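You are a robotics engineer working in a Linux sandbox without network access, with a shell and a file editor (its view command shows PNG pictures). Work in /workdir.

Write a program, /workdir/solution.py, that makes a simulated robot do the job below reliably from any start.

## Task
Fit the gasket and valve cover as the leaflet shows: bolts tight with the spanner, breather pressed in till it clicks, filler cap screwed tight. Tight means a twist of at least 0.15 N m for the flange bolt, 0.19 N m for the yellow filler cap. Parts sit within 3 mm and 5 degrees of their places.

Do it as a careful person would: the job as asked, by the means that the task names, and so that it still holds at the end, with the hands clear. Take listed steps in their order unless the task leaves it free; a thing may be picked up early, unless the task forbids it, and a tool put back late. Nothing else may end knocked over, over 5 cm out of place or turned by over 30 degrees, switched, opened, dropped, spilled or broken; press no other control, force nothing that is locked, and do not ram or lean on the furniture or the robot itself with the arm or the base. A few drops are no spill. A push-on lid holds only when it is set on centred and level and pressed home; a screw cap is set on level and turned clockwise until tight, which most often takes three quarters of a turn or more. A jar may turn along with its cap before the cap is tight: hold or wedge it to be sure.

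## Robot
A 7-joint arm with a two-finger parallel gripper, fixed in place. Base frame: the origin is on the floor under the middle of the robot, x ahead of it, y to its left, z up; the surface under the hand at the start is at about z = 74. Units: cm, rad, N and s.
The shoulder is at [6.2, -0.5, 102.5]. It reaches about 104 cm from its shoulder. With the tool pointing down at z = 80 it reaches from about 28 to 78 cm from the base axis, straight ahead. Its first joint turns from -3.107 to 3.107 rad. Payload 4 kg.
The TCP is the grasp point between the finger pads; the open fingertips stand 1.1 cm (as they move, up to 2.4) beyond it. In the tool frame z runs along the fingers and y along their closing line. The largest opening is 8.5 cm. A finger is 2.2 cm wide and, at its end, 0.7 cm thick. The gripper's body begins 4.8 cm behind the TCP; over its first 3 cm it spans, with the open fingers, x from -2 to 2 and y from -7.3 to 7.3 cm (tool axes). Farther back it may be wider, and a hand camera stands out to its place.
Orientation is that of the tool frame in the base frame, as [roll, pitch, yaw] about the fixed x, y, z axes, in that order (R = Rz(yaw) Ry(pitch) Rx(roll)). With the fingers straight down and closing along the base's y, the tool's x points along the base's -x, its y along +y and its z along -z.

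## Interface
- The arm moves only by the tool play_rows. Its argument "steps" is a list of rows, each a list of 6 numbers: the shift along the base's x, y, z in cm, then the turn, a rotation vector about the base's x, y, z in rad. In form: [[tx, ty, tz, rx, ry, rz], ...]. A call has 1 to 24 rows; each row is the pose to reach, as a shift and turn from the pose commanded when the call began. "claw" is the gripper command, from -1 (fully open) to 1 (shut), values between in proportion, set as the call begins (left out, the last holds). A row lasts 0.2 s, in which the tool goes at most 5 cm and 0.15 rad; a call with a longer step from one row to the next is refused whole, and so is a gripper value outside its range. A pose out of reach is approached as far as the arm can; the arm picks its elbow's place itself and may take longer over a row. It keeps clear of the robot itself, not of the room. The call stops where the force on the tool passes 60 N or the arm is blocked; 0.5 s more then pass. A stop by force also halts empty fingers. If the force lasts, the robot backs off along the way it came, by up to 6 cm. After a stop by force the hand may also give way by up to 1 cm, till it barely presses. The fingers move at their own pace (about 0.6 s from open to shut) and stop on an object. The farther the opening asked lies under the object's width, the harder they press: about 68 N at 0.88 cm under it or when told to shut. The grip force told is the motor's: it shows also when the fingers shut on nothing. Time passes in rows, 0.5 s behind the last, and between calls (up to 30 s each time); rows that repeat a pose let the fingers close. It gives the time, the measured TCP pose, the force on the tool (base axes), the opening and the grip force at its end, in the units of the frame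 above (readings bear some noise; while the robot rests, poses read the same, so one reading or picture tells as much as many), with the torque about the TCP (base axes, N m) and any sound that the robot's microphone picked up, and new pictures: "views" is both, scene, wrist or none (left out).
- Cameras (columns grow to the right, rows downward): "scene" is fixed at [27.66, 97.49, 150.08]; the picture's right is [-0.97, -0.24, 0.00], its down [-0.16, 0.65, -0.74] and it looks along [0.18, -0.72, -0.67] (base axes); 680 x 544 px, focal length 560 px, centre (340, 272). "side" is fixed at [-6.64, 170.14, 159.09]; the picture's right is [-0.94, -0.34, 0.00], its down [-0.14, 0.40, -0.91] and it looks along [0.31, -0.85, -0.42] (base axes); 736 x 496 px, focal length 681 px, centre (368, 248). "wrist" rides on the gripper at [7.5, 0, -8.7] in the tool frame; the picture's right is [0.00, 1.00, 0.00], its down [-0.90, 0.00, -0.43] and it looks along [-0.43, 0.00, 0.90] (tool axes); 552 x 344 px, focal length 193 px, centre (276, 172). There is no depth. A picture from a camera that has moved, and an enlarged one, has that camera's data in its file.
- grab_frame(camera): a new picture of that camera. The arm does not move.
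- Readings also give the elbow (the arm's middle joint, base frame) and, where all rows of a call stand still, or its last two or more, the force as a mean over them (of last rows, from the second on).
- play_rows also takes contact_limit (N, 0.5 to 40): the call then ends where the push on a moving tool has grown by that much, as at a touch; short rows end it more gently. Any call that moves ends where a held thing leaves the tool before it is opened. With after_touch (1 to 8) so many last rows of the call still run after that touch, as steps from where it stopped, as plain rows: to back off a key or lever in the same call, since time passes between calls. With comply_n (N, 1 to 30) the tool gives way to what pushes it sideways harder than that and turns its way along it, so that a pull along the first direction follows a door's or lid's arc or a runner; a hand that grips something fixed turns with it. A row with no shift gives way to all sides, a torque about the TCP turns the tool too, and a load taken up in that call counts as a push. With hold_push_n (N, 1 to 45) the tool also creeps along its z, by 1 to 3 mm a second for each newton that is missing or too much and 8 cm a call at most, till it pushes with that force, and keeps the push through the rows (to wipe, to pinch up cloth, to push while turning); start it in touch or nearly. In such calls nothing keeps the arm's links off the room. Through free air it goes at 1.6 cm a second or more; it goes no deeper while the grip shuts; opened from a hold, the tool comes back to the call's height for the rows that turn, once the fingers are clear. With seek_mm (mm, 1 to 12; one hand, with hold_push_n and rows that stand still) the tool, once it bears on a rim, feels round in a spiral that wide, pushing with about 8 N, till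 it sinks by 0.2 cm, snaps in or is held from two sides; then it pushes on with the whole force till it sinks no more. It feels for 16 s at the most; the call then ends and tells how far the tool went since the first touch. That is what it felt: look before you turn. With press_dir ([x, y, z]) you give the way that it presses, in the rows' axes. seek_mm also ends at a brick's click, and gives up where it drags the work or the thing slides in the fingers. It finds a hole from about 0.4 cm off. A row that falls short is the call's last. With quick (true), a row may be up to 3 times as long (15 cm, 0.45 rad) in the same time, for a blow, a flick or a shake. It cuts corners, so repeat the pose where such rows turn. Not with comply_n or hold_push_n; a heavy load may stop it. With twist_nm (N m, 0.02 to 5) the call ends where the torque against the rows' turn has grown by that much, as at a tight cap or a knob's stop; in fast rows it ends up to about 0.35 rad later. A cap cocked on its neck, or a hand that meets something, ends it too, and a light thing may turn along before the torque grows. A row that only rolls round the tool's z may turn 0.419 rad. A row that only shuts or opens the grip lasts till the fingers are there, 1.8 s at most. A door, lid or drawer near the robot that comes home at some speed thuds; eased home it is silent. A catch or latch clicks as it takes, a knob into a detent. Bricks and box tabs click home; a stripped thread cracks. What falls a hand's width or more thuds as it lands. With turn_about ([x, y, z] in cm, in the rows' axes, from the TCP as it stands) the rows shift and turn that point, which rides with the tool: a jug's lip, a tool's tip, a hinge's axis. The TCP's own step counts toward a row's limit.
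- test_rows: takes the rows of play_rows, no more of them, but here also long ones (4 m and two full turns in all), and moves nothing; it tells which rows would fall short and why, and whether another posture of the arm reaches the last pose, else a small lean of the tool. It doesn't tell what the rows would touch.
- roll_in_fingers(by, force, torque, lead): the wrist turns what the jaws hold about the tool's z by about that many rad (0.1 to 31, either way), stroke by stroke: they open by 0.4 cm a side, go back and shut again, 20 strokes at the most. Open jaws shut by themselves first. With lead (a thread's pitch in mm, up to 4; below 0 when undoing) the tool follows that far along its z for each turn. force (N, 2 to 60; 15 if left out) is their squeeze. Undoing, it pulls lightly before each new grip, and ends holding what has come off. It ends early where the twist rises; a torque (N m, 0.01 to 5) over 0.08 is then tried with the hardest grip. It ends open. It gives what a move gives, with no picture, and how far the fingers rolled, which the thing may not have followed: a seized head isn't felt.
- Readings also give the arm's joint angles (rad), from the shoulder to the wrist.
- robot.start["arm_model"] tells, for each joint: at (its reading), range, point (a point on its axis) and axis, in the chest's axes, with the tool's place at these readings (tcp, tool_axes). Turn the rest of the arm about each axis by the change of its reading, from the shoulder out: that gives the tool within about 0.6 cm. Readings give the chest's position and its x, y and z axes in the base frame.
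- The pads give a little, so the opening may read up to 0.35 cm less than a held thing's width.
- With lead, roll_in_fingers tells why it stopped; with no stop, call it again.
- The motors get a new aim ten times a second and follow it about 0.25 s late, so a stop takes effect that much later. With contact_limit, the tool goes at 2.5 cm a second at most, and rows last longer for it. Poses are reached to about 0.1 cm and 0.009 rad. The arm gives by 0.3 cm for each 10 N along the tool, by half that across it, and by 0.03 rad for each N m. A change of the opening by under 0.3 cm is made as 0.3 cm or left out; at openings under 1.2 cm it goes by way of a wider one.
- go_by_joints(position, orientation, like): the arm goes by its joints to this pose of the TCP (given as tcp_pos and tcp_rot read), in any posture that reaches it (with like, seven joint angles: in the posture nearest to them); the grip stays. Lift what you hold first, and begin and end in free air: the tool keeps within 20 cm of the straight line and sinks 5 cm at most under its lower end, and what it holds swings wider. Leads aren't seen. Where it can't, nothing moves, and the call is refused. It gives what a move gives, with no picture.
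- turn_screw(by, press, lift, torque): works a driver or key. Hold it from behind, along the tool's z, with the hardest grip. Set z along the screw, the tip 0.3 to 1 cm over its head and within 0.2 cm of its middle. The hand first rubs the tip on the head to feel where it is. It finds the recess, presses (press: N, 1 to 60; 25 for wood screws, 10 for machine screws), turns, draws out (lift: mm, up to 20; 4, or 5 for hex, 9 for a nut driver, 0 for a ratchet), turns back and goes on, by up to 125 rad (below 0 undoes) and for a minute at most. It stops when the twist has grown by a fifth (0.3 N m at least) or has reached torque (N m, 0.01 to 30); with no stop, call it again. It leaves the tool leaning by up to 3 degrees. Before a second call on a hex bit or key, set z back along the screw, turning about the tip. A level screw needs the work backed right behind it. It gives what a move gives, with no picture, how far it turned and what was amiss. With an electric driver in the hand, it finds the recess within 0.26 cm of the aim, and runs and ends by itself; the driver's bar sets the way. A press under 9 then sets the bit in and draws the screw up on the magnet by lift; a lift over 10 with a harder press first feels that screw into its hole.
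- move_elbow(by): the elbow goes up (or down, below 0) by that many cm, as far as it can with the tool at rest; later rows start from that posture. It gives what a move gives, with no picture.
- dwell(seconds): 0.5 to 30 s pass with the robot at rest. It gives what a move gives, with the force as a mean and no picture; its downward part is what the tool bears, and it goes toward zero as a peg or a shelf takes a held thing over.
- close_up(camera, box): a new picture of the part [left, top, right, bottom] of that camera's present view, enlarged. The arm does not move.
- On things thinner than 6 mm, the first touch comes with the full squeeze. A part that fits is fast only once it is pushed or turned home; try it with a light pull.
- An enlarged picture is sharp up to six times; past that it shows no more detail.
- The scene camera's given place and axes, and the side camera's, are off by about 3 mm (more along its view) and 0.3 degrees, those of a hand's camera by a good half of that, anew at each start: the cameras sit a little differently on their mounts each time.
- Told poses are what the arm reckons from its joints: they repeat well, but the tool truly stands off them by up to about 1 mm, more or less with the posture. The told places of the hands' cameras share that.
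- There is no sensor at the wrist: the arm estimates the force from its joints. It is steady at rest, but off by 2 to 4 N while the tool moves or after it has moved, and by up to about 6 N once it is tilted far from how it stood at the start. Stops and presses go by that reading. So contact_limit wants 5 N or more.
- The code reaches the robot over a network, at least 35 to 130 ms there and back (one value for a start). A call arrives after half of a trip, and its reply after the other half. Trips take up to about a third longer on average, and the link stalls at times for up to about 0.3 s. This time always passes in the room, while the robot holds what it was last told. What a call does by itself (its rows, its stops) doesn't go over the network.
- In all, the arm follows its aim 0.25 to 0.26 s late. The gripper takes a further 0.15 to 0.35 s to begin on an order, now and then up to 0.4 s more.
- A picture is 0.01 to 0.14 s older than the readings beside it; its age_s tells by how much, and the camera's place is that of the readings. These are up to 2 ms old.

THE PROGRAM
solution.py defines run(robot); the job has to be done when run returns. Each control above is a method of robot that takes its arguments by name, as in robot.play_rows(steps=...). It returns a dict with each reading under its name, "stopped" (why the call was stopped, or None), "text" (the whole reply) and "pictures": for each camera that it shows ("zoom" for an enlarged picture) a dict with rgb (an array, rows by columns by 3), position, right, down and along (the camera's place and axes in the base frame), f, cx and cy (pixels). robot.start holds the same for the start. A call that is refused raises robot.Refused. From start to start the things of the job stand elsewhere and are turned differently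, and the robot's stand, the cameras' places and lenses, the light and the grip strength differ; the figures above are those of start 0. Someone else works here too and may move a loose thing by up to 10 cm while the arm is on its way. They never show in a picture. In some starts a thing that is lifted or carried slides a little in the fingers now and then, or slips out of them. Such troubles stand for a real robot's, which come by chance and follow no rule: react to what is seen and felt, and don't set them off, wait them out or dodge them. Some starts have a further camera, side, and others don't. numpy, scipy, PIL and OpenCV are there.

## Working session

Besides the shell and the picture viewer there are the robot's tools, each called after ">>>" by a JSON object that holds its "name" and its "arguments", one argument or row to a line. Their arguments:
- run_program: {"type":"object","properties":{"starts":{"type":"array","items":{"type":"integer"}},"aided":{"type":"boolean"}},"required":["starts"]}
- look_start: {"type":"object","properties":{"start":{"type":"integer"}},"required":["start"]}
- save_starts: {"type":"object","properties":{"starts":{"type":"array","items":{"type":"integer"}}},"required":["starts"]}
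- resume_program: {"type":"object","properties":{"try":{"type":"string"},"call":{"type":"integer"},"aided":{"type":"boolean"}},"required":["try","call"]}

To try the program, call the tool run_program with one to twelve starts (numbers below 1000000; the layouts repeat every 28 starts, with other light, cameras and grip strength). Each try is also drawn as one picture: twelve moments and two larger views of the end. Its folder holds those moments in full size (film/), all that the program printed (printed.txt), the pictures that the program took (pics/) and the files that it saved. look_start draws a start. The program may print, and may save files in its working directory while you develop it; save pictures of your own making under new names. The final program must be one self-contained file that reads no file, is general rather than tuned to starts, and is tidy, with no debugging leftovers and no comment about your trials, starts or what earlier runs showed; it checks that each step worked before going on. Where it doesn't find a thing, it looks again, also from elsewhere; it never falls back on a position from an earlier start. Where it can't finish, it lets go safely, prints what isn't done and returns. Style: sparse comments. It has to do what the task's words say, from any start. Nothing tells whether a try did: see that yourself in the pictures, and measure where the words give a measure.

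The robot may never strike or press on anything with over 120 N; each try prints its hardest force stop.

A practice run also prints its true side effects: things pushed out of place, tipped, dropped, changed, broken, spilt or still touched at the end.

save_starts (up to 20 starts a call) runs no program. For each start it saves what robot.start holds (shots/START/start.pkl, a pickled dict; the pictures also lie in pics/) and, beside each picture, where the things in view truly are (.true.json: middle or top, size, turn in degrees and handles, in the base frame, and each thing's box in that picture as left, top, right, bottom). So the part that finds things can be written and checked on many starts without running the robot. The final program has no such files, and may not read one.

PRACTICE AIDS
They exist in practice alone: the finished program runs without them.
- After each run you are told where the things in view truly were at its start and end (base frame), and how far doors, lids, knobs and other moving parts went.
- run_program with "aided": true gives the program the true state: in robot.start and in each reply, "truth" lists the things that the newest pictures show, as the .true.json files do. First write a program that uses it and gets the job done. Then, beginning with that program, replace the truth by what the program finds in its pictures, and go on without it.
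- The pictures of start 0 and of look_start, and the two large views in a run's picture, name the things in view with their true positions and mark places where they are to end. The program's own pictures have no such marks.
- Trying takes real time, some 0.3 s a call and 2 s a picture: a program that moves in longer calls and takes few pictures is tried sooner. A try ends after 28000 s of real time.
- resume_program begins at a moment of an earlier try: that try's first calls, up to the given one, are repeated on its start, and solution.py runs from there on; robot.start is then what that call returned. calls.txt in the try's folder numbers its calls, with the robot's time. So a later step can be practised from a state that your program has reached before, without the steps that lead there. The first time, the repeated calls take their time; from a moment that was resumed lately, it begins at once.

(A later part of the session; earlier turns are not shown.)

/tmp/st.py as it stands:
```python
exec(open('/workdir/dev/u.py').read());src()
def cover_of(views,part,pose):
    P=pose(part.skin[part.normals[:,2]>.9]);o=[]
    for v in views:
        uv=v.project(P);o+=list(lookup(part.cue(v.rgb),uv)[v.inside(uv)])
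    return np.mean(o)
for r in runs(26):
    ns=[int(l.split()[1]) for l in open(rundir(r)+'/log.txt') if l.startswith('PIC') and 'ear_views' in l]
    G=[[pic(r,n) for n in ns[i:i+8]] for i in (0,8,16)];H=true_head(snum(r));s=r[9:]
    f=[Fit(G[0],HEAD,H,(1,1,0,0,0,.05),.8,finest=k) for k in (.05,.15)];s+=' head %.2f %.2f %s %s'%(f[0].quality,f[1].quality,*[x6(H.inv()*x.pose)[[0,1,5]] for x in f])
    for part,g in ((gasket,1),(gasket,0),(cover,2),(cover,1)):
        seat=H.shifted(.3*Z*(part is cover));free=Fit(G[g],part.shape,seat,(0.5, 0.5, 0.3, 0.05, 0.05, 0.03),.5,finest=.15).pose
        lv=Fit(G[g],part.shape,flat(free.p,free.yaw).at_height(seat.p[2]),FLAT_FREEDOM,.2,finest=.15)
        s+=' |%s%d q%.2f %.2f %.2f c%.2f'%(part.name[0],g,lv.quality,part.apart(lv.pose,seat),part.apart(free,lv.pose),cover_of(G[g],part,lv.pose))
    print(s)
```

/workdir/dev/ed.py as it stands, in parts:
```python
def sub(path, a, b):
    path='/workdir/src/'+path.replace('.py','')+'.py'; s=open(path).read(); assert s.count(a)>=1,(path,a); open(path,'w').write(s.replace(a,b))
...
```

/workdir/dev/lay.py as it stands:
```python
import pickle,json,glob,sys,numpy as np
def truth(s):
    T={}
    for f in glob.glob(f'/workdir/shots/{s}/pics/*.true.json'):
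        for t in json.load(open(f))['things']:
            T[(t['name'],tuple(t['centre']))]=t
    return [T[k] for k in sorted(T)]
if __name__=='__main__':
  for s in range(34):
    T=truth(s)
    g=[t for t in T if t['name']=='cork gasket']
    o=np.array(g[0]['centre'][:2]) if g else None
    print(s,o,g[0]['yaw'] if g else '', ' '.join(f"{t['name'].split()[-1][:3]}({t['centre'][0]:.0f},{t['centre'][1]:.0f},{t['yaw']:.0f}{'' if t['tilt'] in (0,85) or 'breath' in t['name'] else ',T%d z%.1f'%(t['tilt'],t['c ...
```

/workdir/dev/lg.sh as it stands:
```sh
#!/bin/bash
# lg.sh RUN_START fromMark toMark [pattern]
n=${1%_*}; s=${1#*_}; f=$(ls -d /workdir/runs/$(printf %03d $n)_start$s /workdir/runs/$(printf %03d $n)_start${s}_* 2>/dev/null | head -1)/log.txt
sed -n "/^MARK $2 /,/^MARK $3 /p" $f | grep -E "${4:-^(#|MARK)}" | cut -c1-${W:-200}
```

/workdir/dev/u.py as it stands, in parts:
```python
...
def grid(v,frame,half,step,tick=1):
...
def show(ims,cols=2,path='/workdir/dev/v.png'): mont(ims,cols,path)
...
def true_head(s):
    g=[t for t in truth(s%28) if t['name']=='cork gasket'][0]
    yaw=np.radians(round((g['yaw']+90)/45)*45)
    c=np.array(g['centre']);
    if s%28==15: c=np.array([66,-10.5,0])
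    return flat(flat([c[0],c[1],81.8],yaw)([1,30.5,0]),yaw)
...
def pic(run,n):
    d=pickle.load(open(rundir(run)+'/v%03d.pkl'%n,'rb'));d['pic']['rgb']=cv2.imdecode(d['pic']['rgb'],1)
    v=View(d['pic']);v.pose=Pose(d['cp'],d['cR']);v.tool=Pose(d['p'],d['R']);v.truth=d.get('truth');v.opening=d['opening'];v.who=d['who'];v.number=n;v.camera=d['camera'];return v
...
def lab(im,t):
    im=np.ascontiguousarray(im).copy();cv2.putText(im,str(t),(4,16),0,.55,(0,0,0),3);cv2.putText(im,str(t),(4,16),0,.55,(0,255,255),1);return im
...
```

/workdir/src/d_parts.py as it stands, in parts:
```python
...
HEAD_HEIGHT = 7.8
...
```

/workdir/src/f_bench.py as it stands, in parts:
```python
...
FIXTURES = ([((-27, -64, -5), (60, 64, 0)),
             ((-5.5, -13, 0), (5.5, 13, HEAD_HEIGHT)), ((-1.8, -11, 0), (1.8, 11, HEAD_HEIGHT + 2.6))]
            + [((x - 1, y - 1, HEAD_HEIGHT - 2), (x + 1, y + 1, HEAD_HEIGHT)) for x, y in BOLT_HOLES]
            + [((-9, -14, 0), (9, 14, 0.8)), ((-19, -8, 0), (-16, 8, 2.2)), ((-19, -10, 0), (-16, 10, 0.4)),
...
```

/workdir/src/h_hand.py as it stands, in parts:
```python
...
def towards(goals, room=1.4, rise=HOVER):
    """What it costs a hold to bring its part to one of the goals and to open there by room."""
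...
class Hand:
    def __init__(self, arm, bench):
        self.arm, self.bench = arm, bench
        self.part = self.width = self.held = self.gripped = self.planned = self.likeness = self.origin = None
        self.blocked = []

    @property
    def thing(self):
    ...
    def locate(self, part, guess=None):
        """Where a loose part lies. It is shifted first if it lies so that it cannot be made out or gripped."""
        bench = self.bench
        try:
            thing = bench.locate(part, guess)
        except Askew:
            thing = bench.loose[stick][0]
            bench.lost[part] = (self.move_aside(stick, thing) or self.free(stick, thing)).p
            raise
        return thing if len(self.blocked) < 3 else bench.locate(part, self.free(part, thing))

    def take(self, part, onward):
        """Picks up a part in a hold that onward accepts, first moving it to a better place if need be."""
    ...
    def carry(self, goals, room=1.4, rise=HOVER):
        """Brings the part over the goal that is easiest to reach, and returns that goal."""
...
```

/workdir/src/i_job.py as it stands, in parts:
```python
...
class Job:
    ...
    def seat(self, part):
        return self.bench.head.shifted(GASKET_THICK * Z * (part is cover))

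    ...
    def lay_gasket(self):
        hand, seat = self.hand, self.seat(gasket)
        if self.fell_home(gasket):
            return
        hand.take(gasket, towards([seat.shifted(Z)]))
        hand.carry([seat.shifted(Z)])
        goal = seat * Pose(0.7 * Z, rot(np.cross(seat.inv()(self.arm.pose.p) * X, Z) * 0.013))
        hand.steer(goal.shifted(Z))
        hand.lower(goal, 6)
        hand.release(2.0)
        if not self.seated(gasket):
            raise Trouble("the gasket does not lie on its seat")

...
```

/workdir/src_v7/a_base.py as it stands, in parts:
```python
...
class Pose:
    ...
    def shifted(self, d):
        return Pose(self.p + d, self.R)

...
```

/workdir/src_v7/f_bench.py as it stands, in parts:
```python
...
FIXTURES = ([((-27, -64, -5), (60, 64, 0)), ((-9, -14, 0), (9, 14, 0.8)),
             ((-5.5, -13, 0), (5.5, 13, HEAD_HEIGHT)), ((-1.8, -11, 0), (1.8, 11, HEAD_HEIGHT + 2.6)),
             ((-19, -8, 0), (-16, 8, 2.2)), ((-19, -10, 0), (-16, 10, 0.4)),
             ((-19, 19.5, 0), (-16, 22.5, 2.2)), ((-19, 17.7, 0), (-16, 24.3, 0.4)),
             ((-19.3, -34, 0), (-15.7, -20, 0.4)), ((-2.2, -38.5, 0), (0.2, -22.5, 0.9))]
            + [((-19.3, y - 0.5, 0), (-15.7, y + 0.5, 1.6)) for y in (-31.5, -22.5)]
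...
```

View /workdir/dev/v.png

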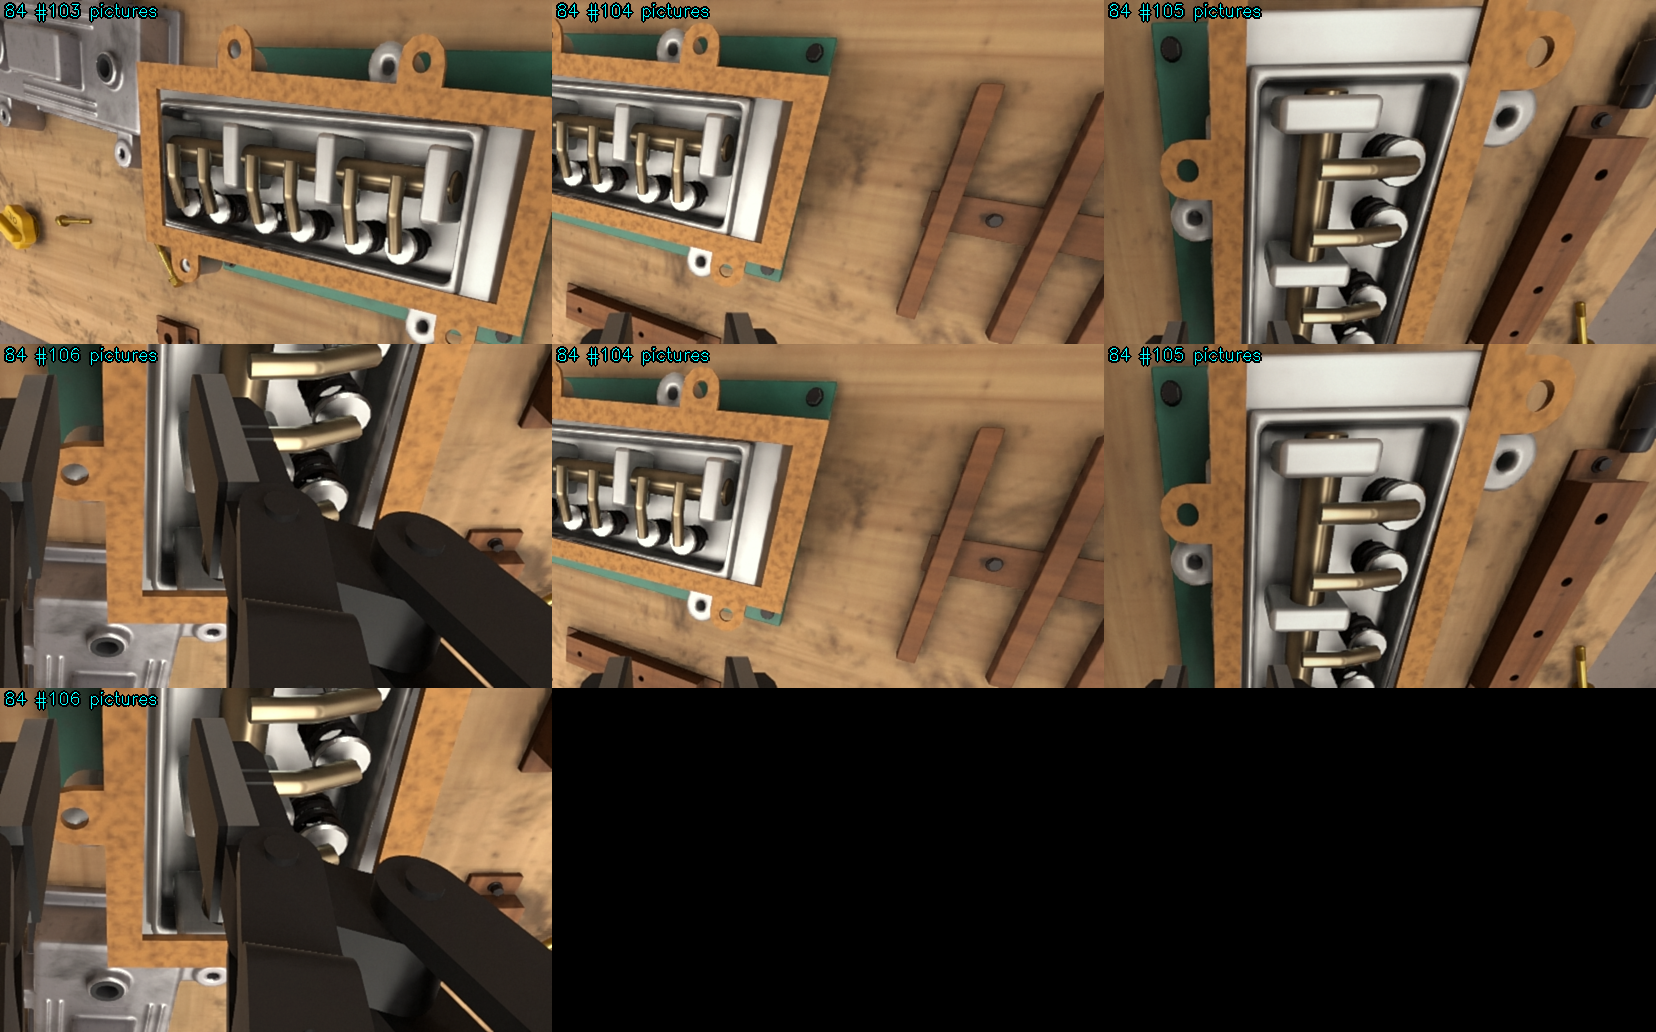

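```bash
cd /workdir; cat dev/u.py | head -60; cat dev/st.py; grep -n "def plan" -A12 src/*.py; W=100 dev/lg.sh 36_84 0 60 'PIC' | head -30
```

```text
import sys,pickle,glob,json,os
sys.path.insert(0,'/workdir/dev')
exec(open('/workdir/src/a_base.py').read())
from mont import mont
np.set_printoptions(precision=3,suppress=True,linewidth=170)
def rundir(n):
    return sorted(glob.glob('/workdir/runs/%03d_*'%n))[0] if isinstance(n,int) else '/workdir/runs/'+n
def load(run,name):
    f=glob.glob(rundir(run)+f'/**/{name}.pkl',recursive=True)[0]
    d=pickle.load(open(f,'rb'));v=View(d['pic']);v.tool=Pose(d['p'],d['R']);v.truth=d.get('truth');v.d=d;return v
def grid(v,frame,half,step,tick=1):
    im,_=v.plan(frame,half,step);im=im.copy()
    h,w=im.shape[:2]
    o=im.copy()
    for k in np.arange(-int(half[0]/tick),int(half[0]/tick)+1)*tick:
        x=int(round(w//2+k/step));cv2.line(o,(x,0),(x,h),(0,255,255),1);cv2.putText(im,'%g'%k,(x+2,12),0,.4,(0,255,255),1)
    for k in np.arange(-int(half[1]/tick),int(half[1]/tick)+1)*tick:
        y=int(round(h//2+k/step));cv2.line(o,(0,y),(w,y),(0,255,255),1);cv2.putText(im,'%g'%k,(2,y-2),0,.4,(0,255,255),1)
    return cv2.addWeighted(im,.8,o,.2,0)
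def show(ims,cols=2,path='/workdir/dev/v.png'): mont(ims,cols,path)
def tri(obs):
    A=np.zeros((3,3));b=np.zeros(3)
    for v,uv in obs:
        d=v.ray(np.array(uv,float));M=np.eye(3)-np.outer(d,d);A+=M;b+=M@v.pose.p
    P=np.linalg.solve(A,b)
    return P,[np.round(v.project(P)-uv,1) for v,uv in obs]
from lay import truth
def start(s): return pickle.load(open(f'/workdir/shots/{s}/start.pkl','rb'))
def true_head(s):
    g=[t for t in truth(s%28) if t['name']=='cork gasket'][0]
    yaw=np.radians(round((g['yaw']+90)/45)*45)
    c=np.array(g['centre']);
    if s%28==15: c=np.array([66,-10.5,0])
    return flat(flat([c[0],c[1],81.8],yaw)([1,30.5,0]),yaw)
TOP=lambda p,a=0: Pose(p,rot(Z*a)@np.array([[0,1,0],[1,0,0],[0,0,-1.]]))
def pic(run,n):
    d=pickle.load(open(rundir(run)+'/v%03d.pkl'%n,'rb'));d['pic']['rgb']=cv2.imdecode(d['pic']['rgb'],1)
    v=View(d['pic']);v.pose=Pose(d['cp'],d['cR']);v.tool=Pose(d['p'],d['R']);v.truth=d.get('truth');v.opening=d['opening'];v.who=d['who'];v.number=n;v.camera=d['camera'];return v
def tagged(run,tag):
    return [pic(run,int(l.split()[2])) for l in open(rundir(run)+'/log.txt') if l.startswith('TAG') and l.split()[1] in tag.split()]
def allpics(run):
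    return [pic(run,int(os.path.basename(f)[1:4])) for f in sorted(glob.glob(rundir(run)+'/v[0-9]*.pkl'))]
def lab(im,t):
    im=np.ascontiguousarray(im).copy();cv2.putText(im,str(t),(4,16),0,.55,(0,0,0),3);cv2.putText(im,str(t),(4,16),0,.55,(0,255,255),1);return im
def runs(n): return [os.path.basename(x) for x in sorted(glob.glob('/workdir/runs/%03d_*'%n),key=lambda x:int(x.split('start')[1].split('_')[0]))]
def snum(r): return int(r.split('start')[1].split('_')[0])
def src(*names):
    for f in sorted(glob.glob('/workdir/src/[b-y]_*.py')): exec(compile(open(f).read(),f,'exec'),globals())
def dev_fit(*a): pass
def dev_log(*a): pass
def say(*a): print(*[np.round(x,3) if isinstance(x,(np.ndarray,float)) else x for x in a])
def draw(fits,v=None,k=2):
    if not isinstance(fits,list): fits=[fits]
    v=v or fits[0].edges[0].view
    im=cv2.resize(v.rgb,None,fx=k,fy=k,interpolation=cv2.INTER_CUBIC)
    for f in fits:
      for e in f.edges:
        if e.view is not v: continue
        for p,q,w in zip(v.project(f.pose(e.points)),e.found,e.weight):
            good=w>.25 and np.linalg.norm(p-q)<1.5
import sys; ARG=sys.argv[1:]
__name__='x';exec(open('/workdir/dev/mock.py').read())
_z=open('/workdir/src/z_dev.py').read(); exec(_z[_z.index('def dev_dec'):_z.index('def dev_mark')])
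def state(run,mark='stuck'):
    n,s=run.split('_');j=make(int(s)%28);S=dev_dec(eval(open('/workdir/runs/%03d_start%s/state_%s.txt'%(int(n),s,mark)).read()))
    for o,k in ((j.bench,'bench'),(j.hand,'hand'),(j,'job')): vars(o).update({a:b for a,b in S[k].items() if b is not None})
    j.bench.loose[stick]=[];return j
src/a_base.py:109:    def plan(self, frame, half, step):
src/a_base.py-110-        """The picture redrawn on the xy plane of frame: columns along x, rows along y."""
src/a_base.py-111-        xs, ys = (np.arange(-round(h / step), round(h / step) + 1) * step for h in half)
src/a_base.py-112-        gx, gy = np.meshgrid(xs, ys)
src/a_base.py-113-        uv = self.project(frame(np.stack([gx, gy, 0 * gx], -1))).astype(np.float32)
src/a_base.py-114-        return cv2.remap(self.rgb, uv[..., 0], uv[..., 1], cv2.INTER_LINEAR), self.inside(uv)
PIC 1 scene ['find_head', 'f', 'attempt', 'run']
PIC 2 wrist ['find_head', 'f', 'attempt', 'run']
PIC 3 wrist ['find_head', 'f', 'attempt', 'run']
PIC 4 wrist ['find_head', 'f', 'attempt', 'run']
PIC 5 wrist ['find_head', 'f', 'attempt', 'run']
PIC 6 wrist ['find_head', 'f', 'attempt', 'run']
PIC 7 wrist ['find_head', 'f', 'attempt', 'run']
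PIC 8 wrist ['ear_views', 'find_head', 'f', 'attempt']
PIC 9 wrist ['ear_views', 'find_head', 'f', 'attempt']
PIC 10 wrist ['ear_views', 'find_head', 'f', 'attempt']
PIC 11 wrist ['ear_views', 'find_head', 'f', 'attempt']
PIC 12 wrist ['ear_views', 'find_head', 'f', 'attempt']
PIC 13 wrist ['ear_views', 'find_head', 'f', 'attempt']
PIC 14 wrist ['ear_views', 'find_head', 'f', 'attempt']
PIC 15 wrist ['ear_views', 'find_head', 'f', 'attempt']
PIC 16 wrist ['scan', 'survey', 'f', 'attempt']
PIC 17 wrist ['scan', 'survey', 'f', 'attempt']
PIC 18 wrist ['scan', 'survey', 'f', 'attempt']
PIC 19 wrist ['scan', 'survey', 'f', 'attempt']
PIC 20 wrist ['pictures', 'measure', 'locate', 'locate']
PIC 21 wrist ['pictures', 'measure', 'locate', 'locate']
PIC 22 wrist ['pictures', 'measure', 'locate', 'locate']
PIC 23 wrist ['pictures', 'measure', 'locate', 'locate']
PIC 24 wrist ['pictures', 'confirm', 'grasp', 'take']
PIC 25 wrist ['pictures', 'confirm', 'grasp', 'take']
PIC 26 wrist ['pictures', 'watch', 'carry', 'step']
PIC 27 wrist ['pictures', 'watch', 'carry', 'step']
PIC 28 wrist ['pictures', 'watch', 'carry', 'step']
PIC 29 wrist ['pictures', 'watch', 'carry', 'step']
PIC 30 wrist ['pictures', 'watch', 'carry', 'step']
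```

```bash
cd /workdir; cat > dev/t3.py <<'E'
exec(open('/workdir/dev/u.py').read())
H=true_head(84)
ims=[]
for n in (9,11,13,15):
    v=pic('036_start84',n)
    ims.append(lab(grid(v,H*Pose([0,0,2.3]),(6,13),0.04),n))
show(ims,4)
E
python3 dev/t3.py; grep -h "# grasp gasket" runs/03[26]*/log.txt | awk '{print $7,$8,$9}' | sort | uniq -c | sort -rn | head
```

```text
     27 <[-4.72, 4.3, 2.29]
     24 <[-4.72, -4.3, 2.29]
      9 <[4.72, 0.0, 2.29]
      3 <[-4.72, -4.3, 2.46]
      2 <[4.72, -0.35, 2.4]
      2 <[-4.72, 4.3, 2.46]
      2 <[-4.72, -3.95, 2.4]
      1 <[4.72, -0.71, 2.32]
      1 <[-4.72, 3.95, 2.4]
      1 <[-4.72, -3.18, 2.06]
```

View /workdir/dev/v.png

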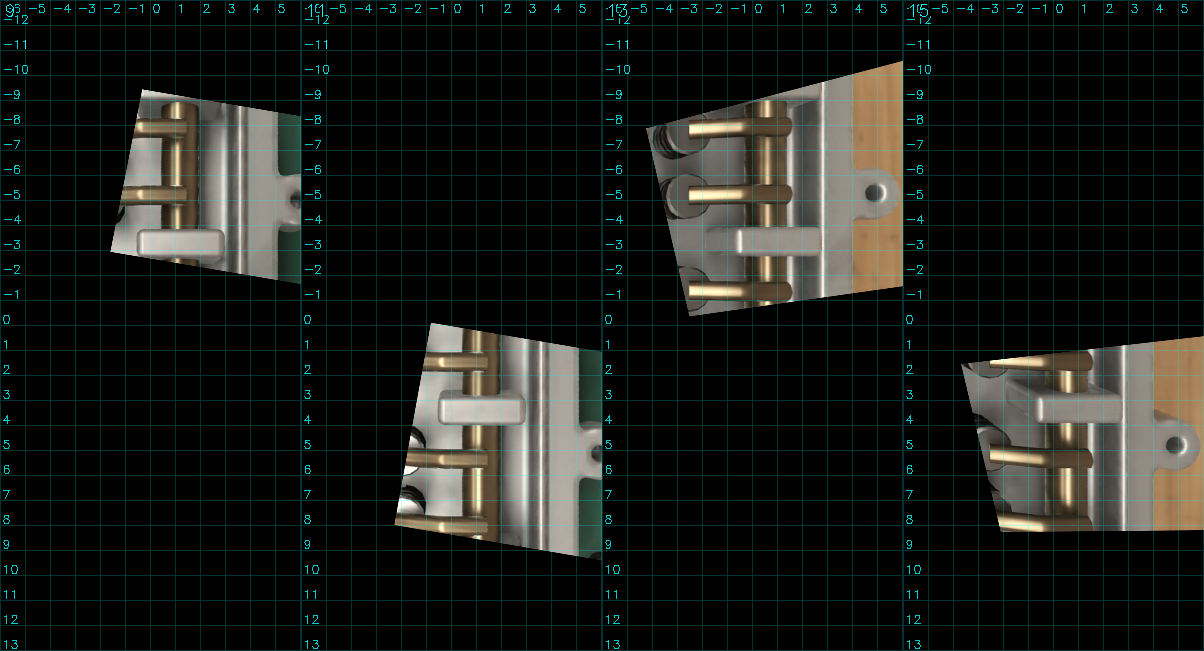

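```bash
cd /workdir; grep -l "# grasp gasket.*<\[4.72" runs/*/log.txt; for r in 36_89 36_94; do echo $r; W=200 dev/lg.sh $r 0 900 '# grasp gasket|TROUBLE|settle/grasp|lower/lay_g|laid gas' | cut -c1-150 | tail -22; done; sed -n 1,12p src/c_match.py; sed -n 50,75p src/c_match.py
```

```text
runs/027_start27/log.txt
runs/027_start41/log.txt
runs/035_start85/log.txt
runs/035_start92/log.txt
runs/035_start95/log.txt
runs/036_start84/log.txt
runs/036_start87/log.txt
runs/036_start89/log.txt
runs/036_start90/log.txt
runs/036_start94/log.txt
36_89
# TROUBLE drill gasket the gasket slipped out of the fingers
# laid gasket <[0.11, -0.03, -0.31] [2.0, 2.1, 0.0]> <[0.12, -0.1, 0.0] [0.0, 0.0, -0.0]> 0.44 0.45721012 0.16 0.96 gas(5,-22,11;6) [([67.7, 17.7, 83.
# grasp gasket 10 1.0 3.0 <[4.72, 0.0, 2.29] [127.3, -127.3, 0.0]>
111 267.6 play {'contact_limit': 10} [72.57, 17.63, 85.51] [3.093, 0.085, -1.546] F [-0.5, 1.9, 5.4] T [-0.4, 0.42, 0.0] o 2.99 1.8   settle/grasp q [
112 268.6 play {} [72.58, 17.63, 85.51] [3.093, 0.085, -1.546] F [-1.0, 1.7, 8.0] T [-0.41, 0.46, 0.01] o 2.99 1.2   settle/grasp q [0.215, 1.157, 0.0
113 269.6 play {} [72.58, 17.63, 85.51] [3.093, 0.085, -1.546] F [-1.4, 1.5, 10.3] T [-0.44, 0.54, -0.02] o 3.04 1.8   settle/grasp q [0.215, 1.159, 0
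# TROUBLE drill gasket the gasket was not gripped
# grasp gasket 11 1.0 3.0 <[4.72, 0.0, 2.29] [127.3, 127.3, 0.0]>
128 296.0 play {'contact_limit': 10} [72.59, 17.73, 85.52] [-3.087, -0.086, 1.593] F [-1.5, 0.5, 6.7] T [-0.29, 0.05, -0.03] o 2.99 0.5   settle/grasp
129 297.1 play {} [72.59, 17.73, 85.53] [-3.087, -0.086, 1.593] F [-1.2, -0.3, 9.1] T [-0.31, 0.09, -0.04] o 2.99 0.6   settle/grasp q [0.204, 1.168, 
130 298.1 play {} [72.59, 17.73, 85.53] [-3.091, -0.085, 1.594] F [-0.5, 0.3, 11.2] T [-0.33, 0.13, -0.04] o 2.99 0.8   settle/grasp q [0.204, 1.164, 
# TROUBLE drill gasket the gasket was not gripped
# grasp gasket 25 1.9 3.0 <[4.72, -0.35, 2.4] [-118.0, 118.0, 17.8]>
145 323.3 play {'contact_limit': 10} [72.58, 17.48, 85.29] [3.088, 0.382, -1.564] F [1.8, 3.8, 1.3] T [0.02, 0.35, 0.03] o 2.99 0.1   settle/grasp q [
146 324.4 play {} [72.6, 17.48, 85.28] [3.086, 0.384, -1.566] F [0.5, 4.3, 2.7] T [0.04, 0.38, 0.02] o 2.99 0.6   settle/grasp q [0.087, 1.124, 0.012,
147 325.4 play {} [72.59, 17.47, 85.28] [3.088, 0.386, -1.566] F [1.8, 5.2, 3.7] T [0.03, 0.4, 0.0] o 2.99 0.2   settle/grasp q [0.087, 1.122, 0.012, 
# grasp gasket 0 0.0 3.0 <[-4.72, 4.3, 2.29] [127.3, -127.3, 0.0]>
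209 407.7 play {'contact_limit': 10} [61.23, -6.09, 77.68] [3.141, -0.002, -1.566] F [-0.2, -0.6, 2.2] T [-0.06, 0.14, -0.08] o 3.04 0.1   settle/gras
218 422.4 play {'contact_limit': 6} [62.4, 24.49, 85.02] [3.084, 0.002, -1.572] F [-1.1, 1.1, 0.7] T [-0.27, -0.09, 0.08] o 1.33 15.7 stopped in row 1
# laid gasket <[-0.07, 0.07, 0.08] [-0.1, 0.1, -0.1]> <[-0.07, 0.11, 0.0] [0.0, 0.0, -0.2]> 0.9 0.7783275 0.16 0.1 gas(0,-1,0;0) [([67.0, 20.0, 82.0],
242 458.8 play {'contact_limit': 10} [67.81, 51.7, 79.98] [-3.135, -0.419, 1.326] F [1.5, 0.2, -0.9] T [0.05, 0.43, 0.07] o 6.21 0.0   settle/grasp q 
# TROUBLE drill cover the cover slipped out of the fingers
36_94
105 222.8 play {'contact_limit': 10} [72.44, 9.63, 84.96] [3.081, 0.375, -1.485] F [2.0, 0.4, 1.7] T [0.08, 0.12, -0.01] o 3.0 0.1   settle/grasp q [-
106 223.8 play {} [72.4, 9.62, 84.95] [3.081, 0.375, -1.487] F [1.7, -0.4, 4.0] T [0.05, 0.17, 0.0] o 3.0 0.0   settle/grasp q [-0.019, 1.148, 0.016, 
107 224.7 play {} [72.41, 9.62, 84.95] [3.081, 0.375, -1.485] F [0.9, 0.3, 6.7] T [0.03, 0.21, -0.03] o 3.0 0.9   settle/grasp q [-0.019, 1.15, 0.016,
# grasp gasket 0 0.0 3.0 <[-4.72, 4.3, 2.29] [127.3, -127.3, 0.0]>
212 340.9 play {'contact_limit': 10} [61.04, -11.21, 77.67] [3.14, 0.0, -1.567] F [1.6, -0.6, 0.5] T [0.11, 0.21, 0.02] o 3.04 0.1   settle/grasp q [-
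213 341.8 play {} [61.12, -11.3, 77.71] [-3.141, 0.0, -1.567] F [1.0, 0.5, 0.2] T [-0.14, 0.1, -0.01] o 3.04 0.1   settle/grasp q [-0.206, 0.883, -0.0
214 342.8 play {} [61.19, -11.2, 77.7] [-3.141, 0.0, -1.567] F [1.0, -1.4, 0.3] T [0.11, 0.03, -0.02] o 3.04 0.1   settle/grasp q [-0.204, 0.883, -0.0
223 357.0 play {'contact_limit': 6} [62.31, 19.39, 84.96] [3.096, 0.002, -1.567] F [-1.0, -0.1, 6.6] T [-0.2, -0.02, 0.01] o 1.32 15.7   lower/lay_gas
# laid gasket <[0.05, 0.07, -0.06] [0.0, 0.4, 0.0]> <[0.04, 0.04, 0.0] [0.0, 0.0, 0.0]> 0.93 0.8452272 0.07 0.12 gas(0,0,0;0) [([67.0, 15.0, 82.0], -9
248 400.8 play {'contact_limit': 10} [69.51, 50.53, 79.07] [3.14, -0.422, 0.257] F [-0.9, 1.5, -0.1] T [-0.25, -0.16, -0.17] o 8.53 0.0   settle/grasp
271 436.6 play {'contact_limit': 10} [68.94, 48.67, 79.91] [3.14, -0.555, 1.571] F [-0.8, 0.3, 0.2] T [-0.34, -0.13, -0.01] o 6.24 0.1   settle/grasp 
# TROUBLE drill cover the cover slipped out of the fingers
303 502.7 play {'contact_limit': 10} [58.72, 38.05, 80.62] [-3.124, 0.063, 1.056] F [1.2, -1.2, -0.5] T [0.13, 0.07, 0.1] o 6.24 0.0   settle/grasp q 
304 503.6 play {} [58.83, 37.99, 80.76] [-3.124, 0.063, 1.056] F [1.3, -0.4, -0.5] T [0.13, 0.13, -0.05] o 6.24 0.1   settle/grasp q [0.628, 1.091, 0.
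305 504.6 play {} [58.74, 38.07, 80.64] [-3.124, 0.063, 1.056] F [1.3, 0.9, -0.7] T [-0.05, 0.08, -0.02] o 6.24 0.0   settle/grasp q [0.63, 1.093, 0.0
# TROUBLE drill cover the cover cannot be brought to its place
339 557.8 play {'contact_limit': 10} [51.03, -32.11, 79.83] [-3.136, 0.005, -0.521] F [-0.3, -1.7, -1.3] T [0.25, -0.08, 0.12] o 6.24 0.1   settle/gra
# TROUBLE drill cover the cover slipped out of the fingers
366 618.4 play {'contact_limit': 10} [64.13, 2.97, 88.48] [2.922, -0.176, 1.812] F [1.4, 0.9, -0.2] T [-0.25, 0.07, -0.04] o 6.24 0.2   settle/grasp q
# TROUBLE drill cover the cover slipped out of the fingers
398 705.1 play {'contact_limit': 10} [66.55, 12.03, 88.68] [3.14, -0.078, 1.629] F [-0.5, -0.6, 0.9] T [0.15, -0.17, 0.05] o 6.24 0.0   settle/grasp q
459 775.9 play {'contact_limit': 10} [50.51, -31.88, 79.84] [-3.137, 0.002, -0.517] F [-0.6, 0.4, 0.8] T [0.02, -0.26, 0.11] o 6.24 0.0   settle/grasp


# ---------------------------------------------------------------- matching things in any pose

DICE = np.random.default_rng(1)
NOTHING, BENCH, SHEET, PLATE = -1, 0, 1, 8  # places among the known things; the cylinder head comes before its plate


def posed(rows, points):
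    """The points under each row of shift and turn."""
    return points @ Rotation.from_rotvec(rows[:, 3:]).as_matrix().transpose(0, 2, 1) + rows[:, None, :3]


class Trace:
    """How much each place in a view speaks for a part, beyond what the known things there account for."""

    def __init__(self, view, part, known):
        self.view, self.part = view, part
        self.rays = view.ray(np.stack(np.meshgrid(*(np.arange(0, n, 2) for n in view.size)), -1))
        self.depth, which = known.hit(view.pose.p, self.rays)
        cue = cv2.blur(part.cue(view.rgb).astype(np.float32), (3, 3))[::2, ::2]
        tint = cv2.blur(greenness(view.rgb), (3, 3))[::2, ::2]
        least = 0.5 if part is cover else 0.35
        usual = np.full(cue.shape, least, np.float32)
        alike = (which != BENCH) & (which < {cap: NOTHING, gasket: SHEET + 1, cover: PLATE}.get(part, np.inf))
        for k in np.unique(which[alike]):
            there = which == k
            if part is spanner and k != NOTHING and np.median(cue[there]) > 0.5:
                cue[there] *= ramp(tint[there] - np.median(tint[there]), 0.012, 0.04)
            usual[there] = max(least, np.percentile(cue[there], 70))
        too_wide = np.ones([int(1.3 * part.breadth * view.f / (view.pose.p[2] - TABLE) / 2) | 1] * 2)
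        usual = np.maximum(usual, cv2.morphologyEx(cue, cv2.MORPH_OPEN, too_wide))
        self.signs = (cue - cv2.dilate(usual, np.ones((5, 5)))) * clear_of_fingers(view)

    def score(self, rows):
        points = posed(rows, self.part.skin)
        sight = points - self.view.pose.p
        far, uv = np.linalg.norm(sight, axis=2), self.view.project(points)
```

```bash
cd /workdir; cp -r src src_v8; cat > dev/e1.py <<'E'
exec(open('dev/ed.py').read())
sub('f_bench.py','''             ((-5.5, -13, 0), (5.5, 13, HEAD_HEIGHT)), ((-1.8, -11, 0), (1.8, 11, HEAD_HEIGHT + 2.6))]
''','''             ((-5.5, -13, 0), (5.5, 13, HEAD_HEIGHT)), ((-1.8, -11, 0), (1.8, 11, HEAD_HEIGHT + 2.6)),
             ((-3.8, -11.1, 0), (3.8, 11.1, HEAD_HEIGHT + 0.7)), ((-3.3, -11, 0), (3.3, 11, HEAD_HEIGHT + 1.3))]
            + [((0, y - 0.5, 0), (2.7, y + 0.5, HEAD_HEIGHT + 2.3)) for y in (-10, -3.35, 3.35, 10)]
''')
sub('c_match.py','PLATE = -1, 0, 1, 8  #','PLATE = -1, 0, 1, 14  #')
sub('i_job.py','''        hand.take(gasket, towards([seat.shifted(Z)]))
        hand.carry([seat.shifted(Z)])
''','''        hand.take(gasket, towards([seat.shifted(1.6 * Z)], rise=3.4))
        hand.carry([seat.shifted(1.6 * Z)], rise=3.4)
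''')
sub('h_hand.py','''        self.blocked = []

    @property''','''        self.blocked, self.misses = [], 0

    @property''')
sub('h_hand.py','return thing if len(self.blocked) < 3 else','return thing if self.misses < 3 else')
sub('h_hand.py','''        self.blocked = []
        return loose[-1]''','''        self.misses = 0
        return loose[-1]''')
E
python3 dev/e1.py; grep -n "blocked" src/*.py; cat dev/mock.py | head -70
```

```text
src/b_arm.py:243:            if not stop or "blocked" not in stop:
src/h_hand.py:68:        self.blocked, self.misses = [], 0
src/h_hand.py:78:                if all(np.abs(thing(hold.tool(marks)) - tool(marks)).max() > 0.7 for tool in self.blocked)]
src/h_hand.py:224:        self.blocked.append(goal)
src/h_hand.py:236:        self.part, self.width, self.origin, self.blocked, arm.dropped = part, arm.opening, now, [], False
src/h_hand.py:247:            self.blocked.append(goal)
# kinematic mock with perfect sight: tests logic and planning.  usage: mock.py layouts...
exec(open('/workdir/dev/u.py').read());src()
import time,types,traceback
VERB='-v' in sys.argv
DEV={}
def say(*a):
    if VERB or a[0] in('aside','rake') or a[0]=='swing' and a[1][0]>6: OUT.append(' '.join(str(np.round(x,2)) if isinstance(x,(float,np.ndarray)) else str(x) for x in a if not isinstance(x,Pose)))
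def last(*a): pass
dev_mark=dev_picture=last
def dev_err(*a): return ''
tru=dev_err
def dev_trouble(n,t): OUT.append('TROUBLE %s: %s'%(n,t))
class Fit:
    def __init__(s,views,shape,guess,*a,**k):
        s.pose=Pose(guess.p,guess.R);s.quality=1.;s.score=1
        s.edges=[types.SimpleNamespace(view=v,misses=lambda p:np.zeros(3),scale=1,weight=np.ones(50)) for v in views]
def hexagon(view,m,*a,**k): return float(np.round(m[0]))
def lettering(*a): return .3
def coloured(*a): return 1
class Likeness:
    def __init__(s,*a): pass
    def slide(s,v): return Pose()
class Mock:
    class Refused(Exception): pass
    def __init__(s,n):
        s.start=start(n);s.q=np.array(s.start['joint angles']);s.pose=forward(s.q)[2];s.open=8.5;s.n=0;s.t=0;s.flips=0
    def rep(s,stop=None,text='',**k):
        s.n+=1
        return dict(tcp_pos=s.pose.p,tcp_rot=Rotation.from_matrix(s.pose.R).as_euler('xyz'),opening=s.open,ft_force=[0,0,0],torque=[0,0,1.],finger_force=0,stopped=stop,text=text+' heard: snap',**{'joint angles':s.q},**k)
    def play_rows(s,steps,claw=None,**k):
        base=prev=s.job.arm.aim;assert 0<len(steps)<=24
        for r in steps:
            p=base.turned(r[3:]).shifted(r[:3]);v=rotvec(prev.R.T@p.R)
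            assert np.linalg.norm(p.p-prev.p)<=5 and np.linalg.norm(v)<=(.419 if np.abs(v[:2]).max()<1e-3 else .15),'row too long'
            opts=[o for d in (0,-.01,.01,-.03,.03,-.08,.08,-.2,.2) for o in inverse(p,s.q[2]+d) if slack(o)>-.04]
            q=min(opts,key=lambda o:np.linalg.norm(o-s.q),default=None)
            if q is None or np.abs(q-s.q).max()>1.5: OUT.append('SHORT');return s.rep(text='out of reach')
            s.q,s.pose,prev=q,p,p;s.t+=.2
        if claw is not None:
            s.open=(1-claw)/2*8.5
            f=sys._getframe(3)
            if f.f_code.co_name=='grasp' and s.open<f.f_locals['hold'].width: s.open=f.f_locals['hold'].width
            elif s.open==0 and 'cap' in f.f_code.co_name: s.open=1.2
            elif f.f_code.co_name=='run_down': s.open=max(s.open,1)
        return s.rep('torque' if 'hold_push_n' in k and 'twist_nm' in k and s.job.cap_turns>1 else None)
    def go_by_joints(s,position,orientation,like):
        s.t+=np.abs(s.q-like).max()*3+.7;s.q=np.array(like);s.pose=Pose(position,Rotation.from_euler('xyz',orientation).as_matrix());return s.rep()
    def roll_in_fingers(s,by,**k):
        f=sys._getframe(2).f_locals;left=max((f['bolts'][f['k']].p[2]-f['mouth'][2]-.02)*62.8,0)
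        return s.rep('the twist rose' if left<by else None,**{'fingers rolled':min(left,by)})
def layout(n):
    f='/workdir/dev/layouts/%d.pkl'%n
    if os.path.exists(f):
        d=pickle.load(open(f,'rb'));return Pose(*d['leaflet']),{p:[Pose(*x) for x in d[p.name]] for p in PARTS}
    top=true_head(n).at_height(74);L={p:[] for p in PARTS};L[spanner]=[top*flat([-17.5,-34.3,2.03],-np.pi/2)]
    for t in truth(n):
        k=t['name'].split()[-1];c=np.array(t['centre']);y=np.radians(t['yaw']);p=dict(cover=cover,cap=cap,gasket=gasket,valve=breather,bolt=bolt).get(k)
        if p: L[p].append(flat(c*[1,1,0],y+np.pi/2*p.large)*Pose(-p.shape.middle*X)*p.rests[0])
    return top*Pose(19*X),L
def make(n):
    r=Mock(n);j=r.job=Job(r);b=j.bench;b.head=true_head(n);b.leaflet,b.loose=layout(n);b.loose[stick]=[];DEV['job']=j
    j.arm.snap=lambda *a,**k:types.SimpleNamespace(pose=j.arm.pose*j.arm.mount,tool=j.arm.pose)
    return j
_print=print
def print(*a): pass
if __name__=='__main__':
  for n in [int(a) for a in sys.argv[1:] if a[0]!='-'] or range(28):
    OUT=[];t=time.time();j=make(n);res='ok'
    try:
        for name,step in j.steps()[2:]:
```

```bash
cd /workdir; grep -n "COVER_BELOW" src/*.py; cat src/e_see.py | sed -n 1,130p | grep -n "def identify" -A22; W=150 dev/lg.sh 36_92 0 900 '# grasp|TROUBLE|rake|aside|hover|PIC.*confirm|settle/grasp' | tail -22
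```

```text
src/d_parts.py:118:COVER_BELOW = Shape(COVER.pieces, metal_cue, [circle([x, y, 0], 0.39) for x, y in BOLT_HOLES], hole_cue)
src/e_see.py:98:        fits = [Fit(views, COVER_BELOW if upturned(part, pose) else part.shape, pose, part.askew, reach, hiding)
95:def identify(views, part, guesses, hiding):
96-    """The best fit of a part near any of the guesses, whichever way round it lies."""
97-    def best(poses, reach):
98-        fits = [Fit(views, COVER_BELOW if upturned(part, pose) else part.shape, pose, part.askew, reach, hiding)
99-                for pose in poses]
100-        for fit in fits if part is gasket else ():  # the bare cylinder head has the same outline
101-            fit.quality *= ramp(coloured(views, part, part.plain(fit.pose)), 0, 0.8)
102-        return max(fits, key=lambda fit: fit.quality + (part is cap and lettering(views, fit.pose)))
103-
104-    rough = best([twin for guess in guesses for twin in part.twins(guess)], 1.5 if part is cover else 0.6)
105-    return best(part.twins(rough.pose), 0.4)
106-
107-
108-def hexagon(view, middle, across):
109-    """The bearing of a corner of the level hexagon at middle."""
110-    step, half = 0.01, 1.0
111-    level = np.log(view.plan(Pose(middle), (half, half), step)[0] + 20.0)
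112-    tensor = gaussian_filter((gradient(level, 1.4) ** 2).sum(2), 1.0)
113-    tensor = np.dstack([tensor.real, tensor.imag]).astype(np.float32)
114-    facing = np.repeat(np.pi / 6 + np.arange(6) * np.pi / 3, 9)
115-    points = (across / 2 + 1j * np.tile(np.linspace(-0.25, 0.25, 9), 6)) * np.exp(1j * facing)
116-
117-    def clarity(centres, yaw, scale):
PIC 153 wrist ['pictures', 'confirm', 'grasp', 'move_aside']
PIC 154 wrist ['pictures', 'confirm', 'grasp', 'move_aside']
# hover <[-0.02, -0.01, 0.0] [-0.0, 0.0, -0.7]> 0.2
# TROUBLE drill cover the cover is no longer where it was
# aside cover 24 True [18.76, 13.85, 5.41]
# grasp cover 92 6.3 4.2 <[7.3, 5.5, 1.1] [-0.0, -45.0, 0.0]>
PIC 159 wrist ['pictures', 'confirm', 'grasp', 'move_aside']
PIC 160 wrist ['pictures', 'confirm', 'grasp', 'move_aside']
# hover <[-0.03, -0.01, 0.0] [-0.0, 0.0, -0.7]> 0.19
# TROUBLE drill cover the cover is no longer where it was
# aside cover 24 True [18.77, 13.87, 5.42]
# grasp cover 92 6.3 4.2 <[7.3, 5.5, 1.1] [-0.0, -45.0, 0.0]>
PIC 165 wrist ['pictures', 'confirm', 'grasp', 'move_aside']
PIC 166 wrist ['pictures', 'confirm', 'grasp', 'move_aside']
# hover <[0.09, 0.12, -0.0] [-0.0, -0.0, -0.8]> 0.19
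# TROUBLE drill cover the cover is no longer where it was
# aside cover 24 True [18.78, 13.83, 5.41]
# grasp cover 92 6.3 4.2 <[7.3, 5.5, 1.1] [-0.0, -45.0, 0.0]>
PIC 171 wrist ['pictures', 'confirm', 'grasp', 'move_aside']
PIC 172 wrist ['pictures', 'confirm', 'grasp', 'move_aside']
# hover <[0.18, 0.18, 0.0] [0.0, -0.0, -0.8]> 0.17
# TROUBLE drill cover the cover is no longer where it was
```

```bash
cd /workdir; W=220 dev/lg.sh 36_92 0 900 '# grasp|TROUBLE|rake|aside|hover|PIC.*confirm|settle/grasp' | tail -42 | head -9; python3 dev/pv.py 36_92 169-172 L2 2>&1 | tail -3
```

```text
PIC 135 wrist ['pictures', 'confirm', 'grasp', 'move_aside']
PIC 136 wrist ['pictures', 'confirm', 'grasp', 'move_aside']
# hover <[-0.07, 0.04, 0.0] [0.0, 0.0, 0.1]> 0.51
327 696.4 play {'contact_limit': 10} [77.68, 32.54, 80.58] [-3.142, -0.792, -0.594] F [0.4, 0.3, -0.4] T [0.01, 0.11, 0.06] o 4.21 0.1 stopped in row 2: the force on the tool changed by as much as was asked  settle/grasp
329 698.7 play {} [77.68, 32.43, 84.58] [-3.14, -0.785, -0.593] F [-0.3, -0.7, -0.7] T [0.1, 0.11, 0.22] o 4.21 0.0   grasp/move_aside q [0.714, 1.236, 0.077, 0.651, 0.763, 1.129, -1.583]
# TROUBLE drill cover the cover was not gripped
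# aside cover 24 True [18.75, 13.84, 5.42]
# grasp cover 92 6.3 4.2 <[7.3, 5.5, 1.1] [-0.0, -45.0, 0.0]>
PIC 141 wrist ['pictures', 'confirm', 'grasp', 'move_aside']
```

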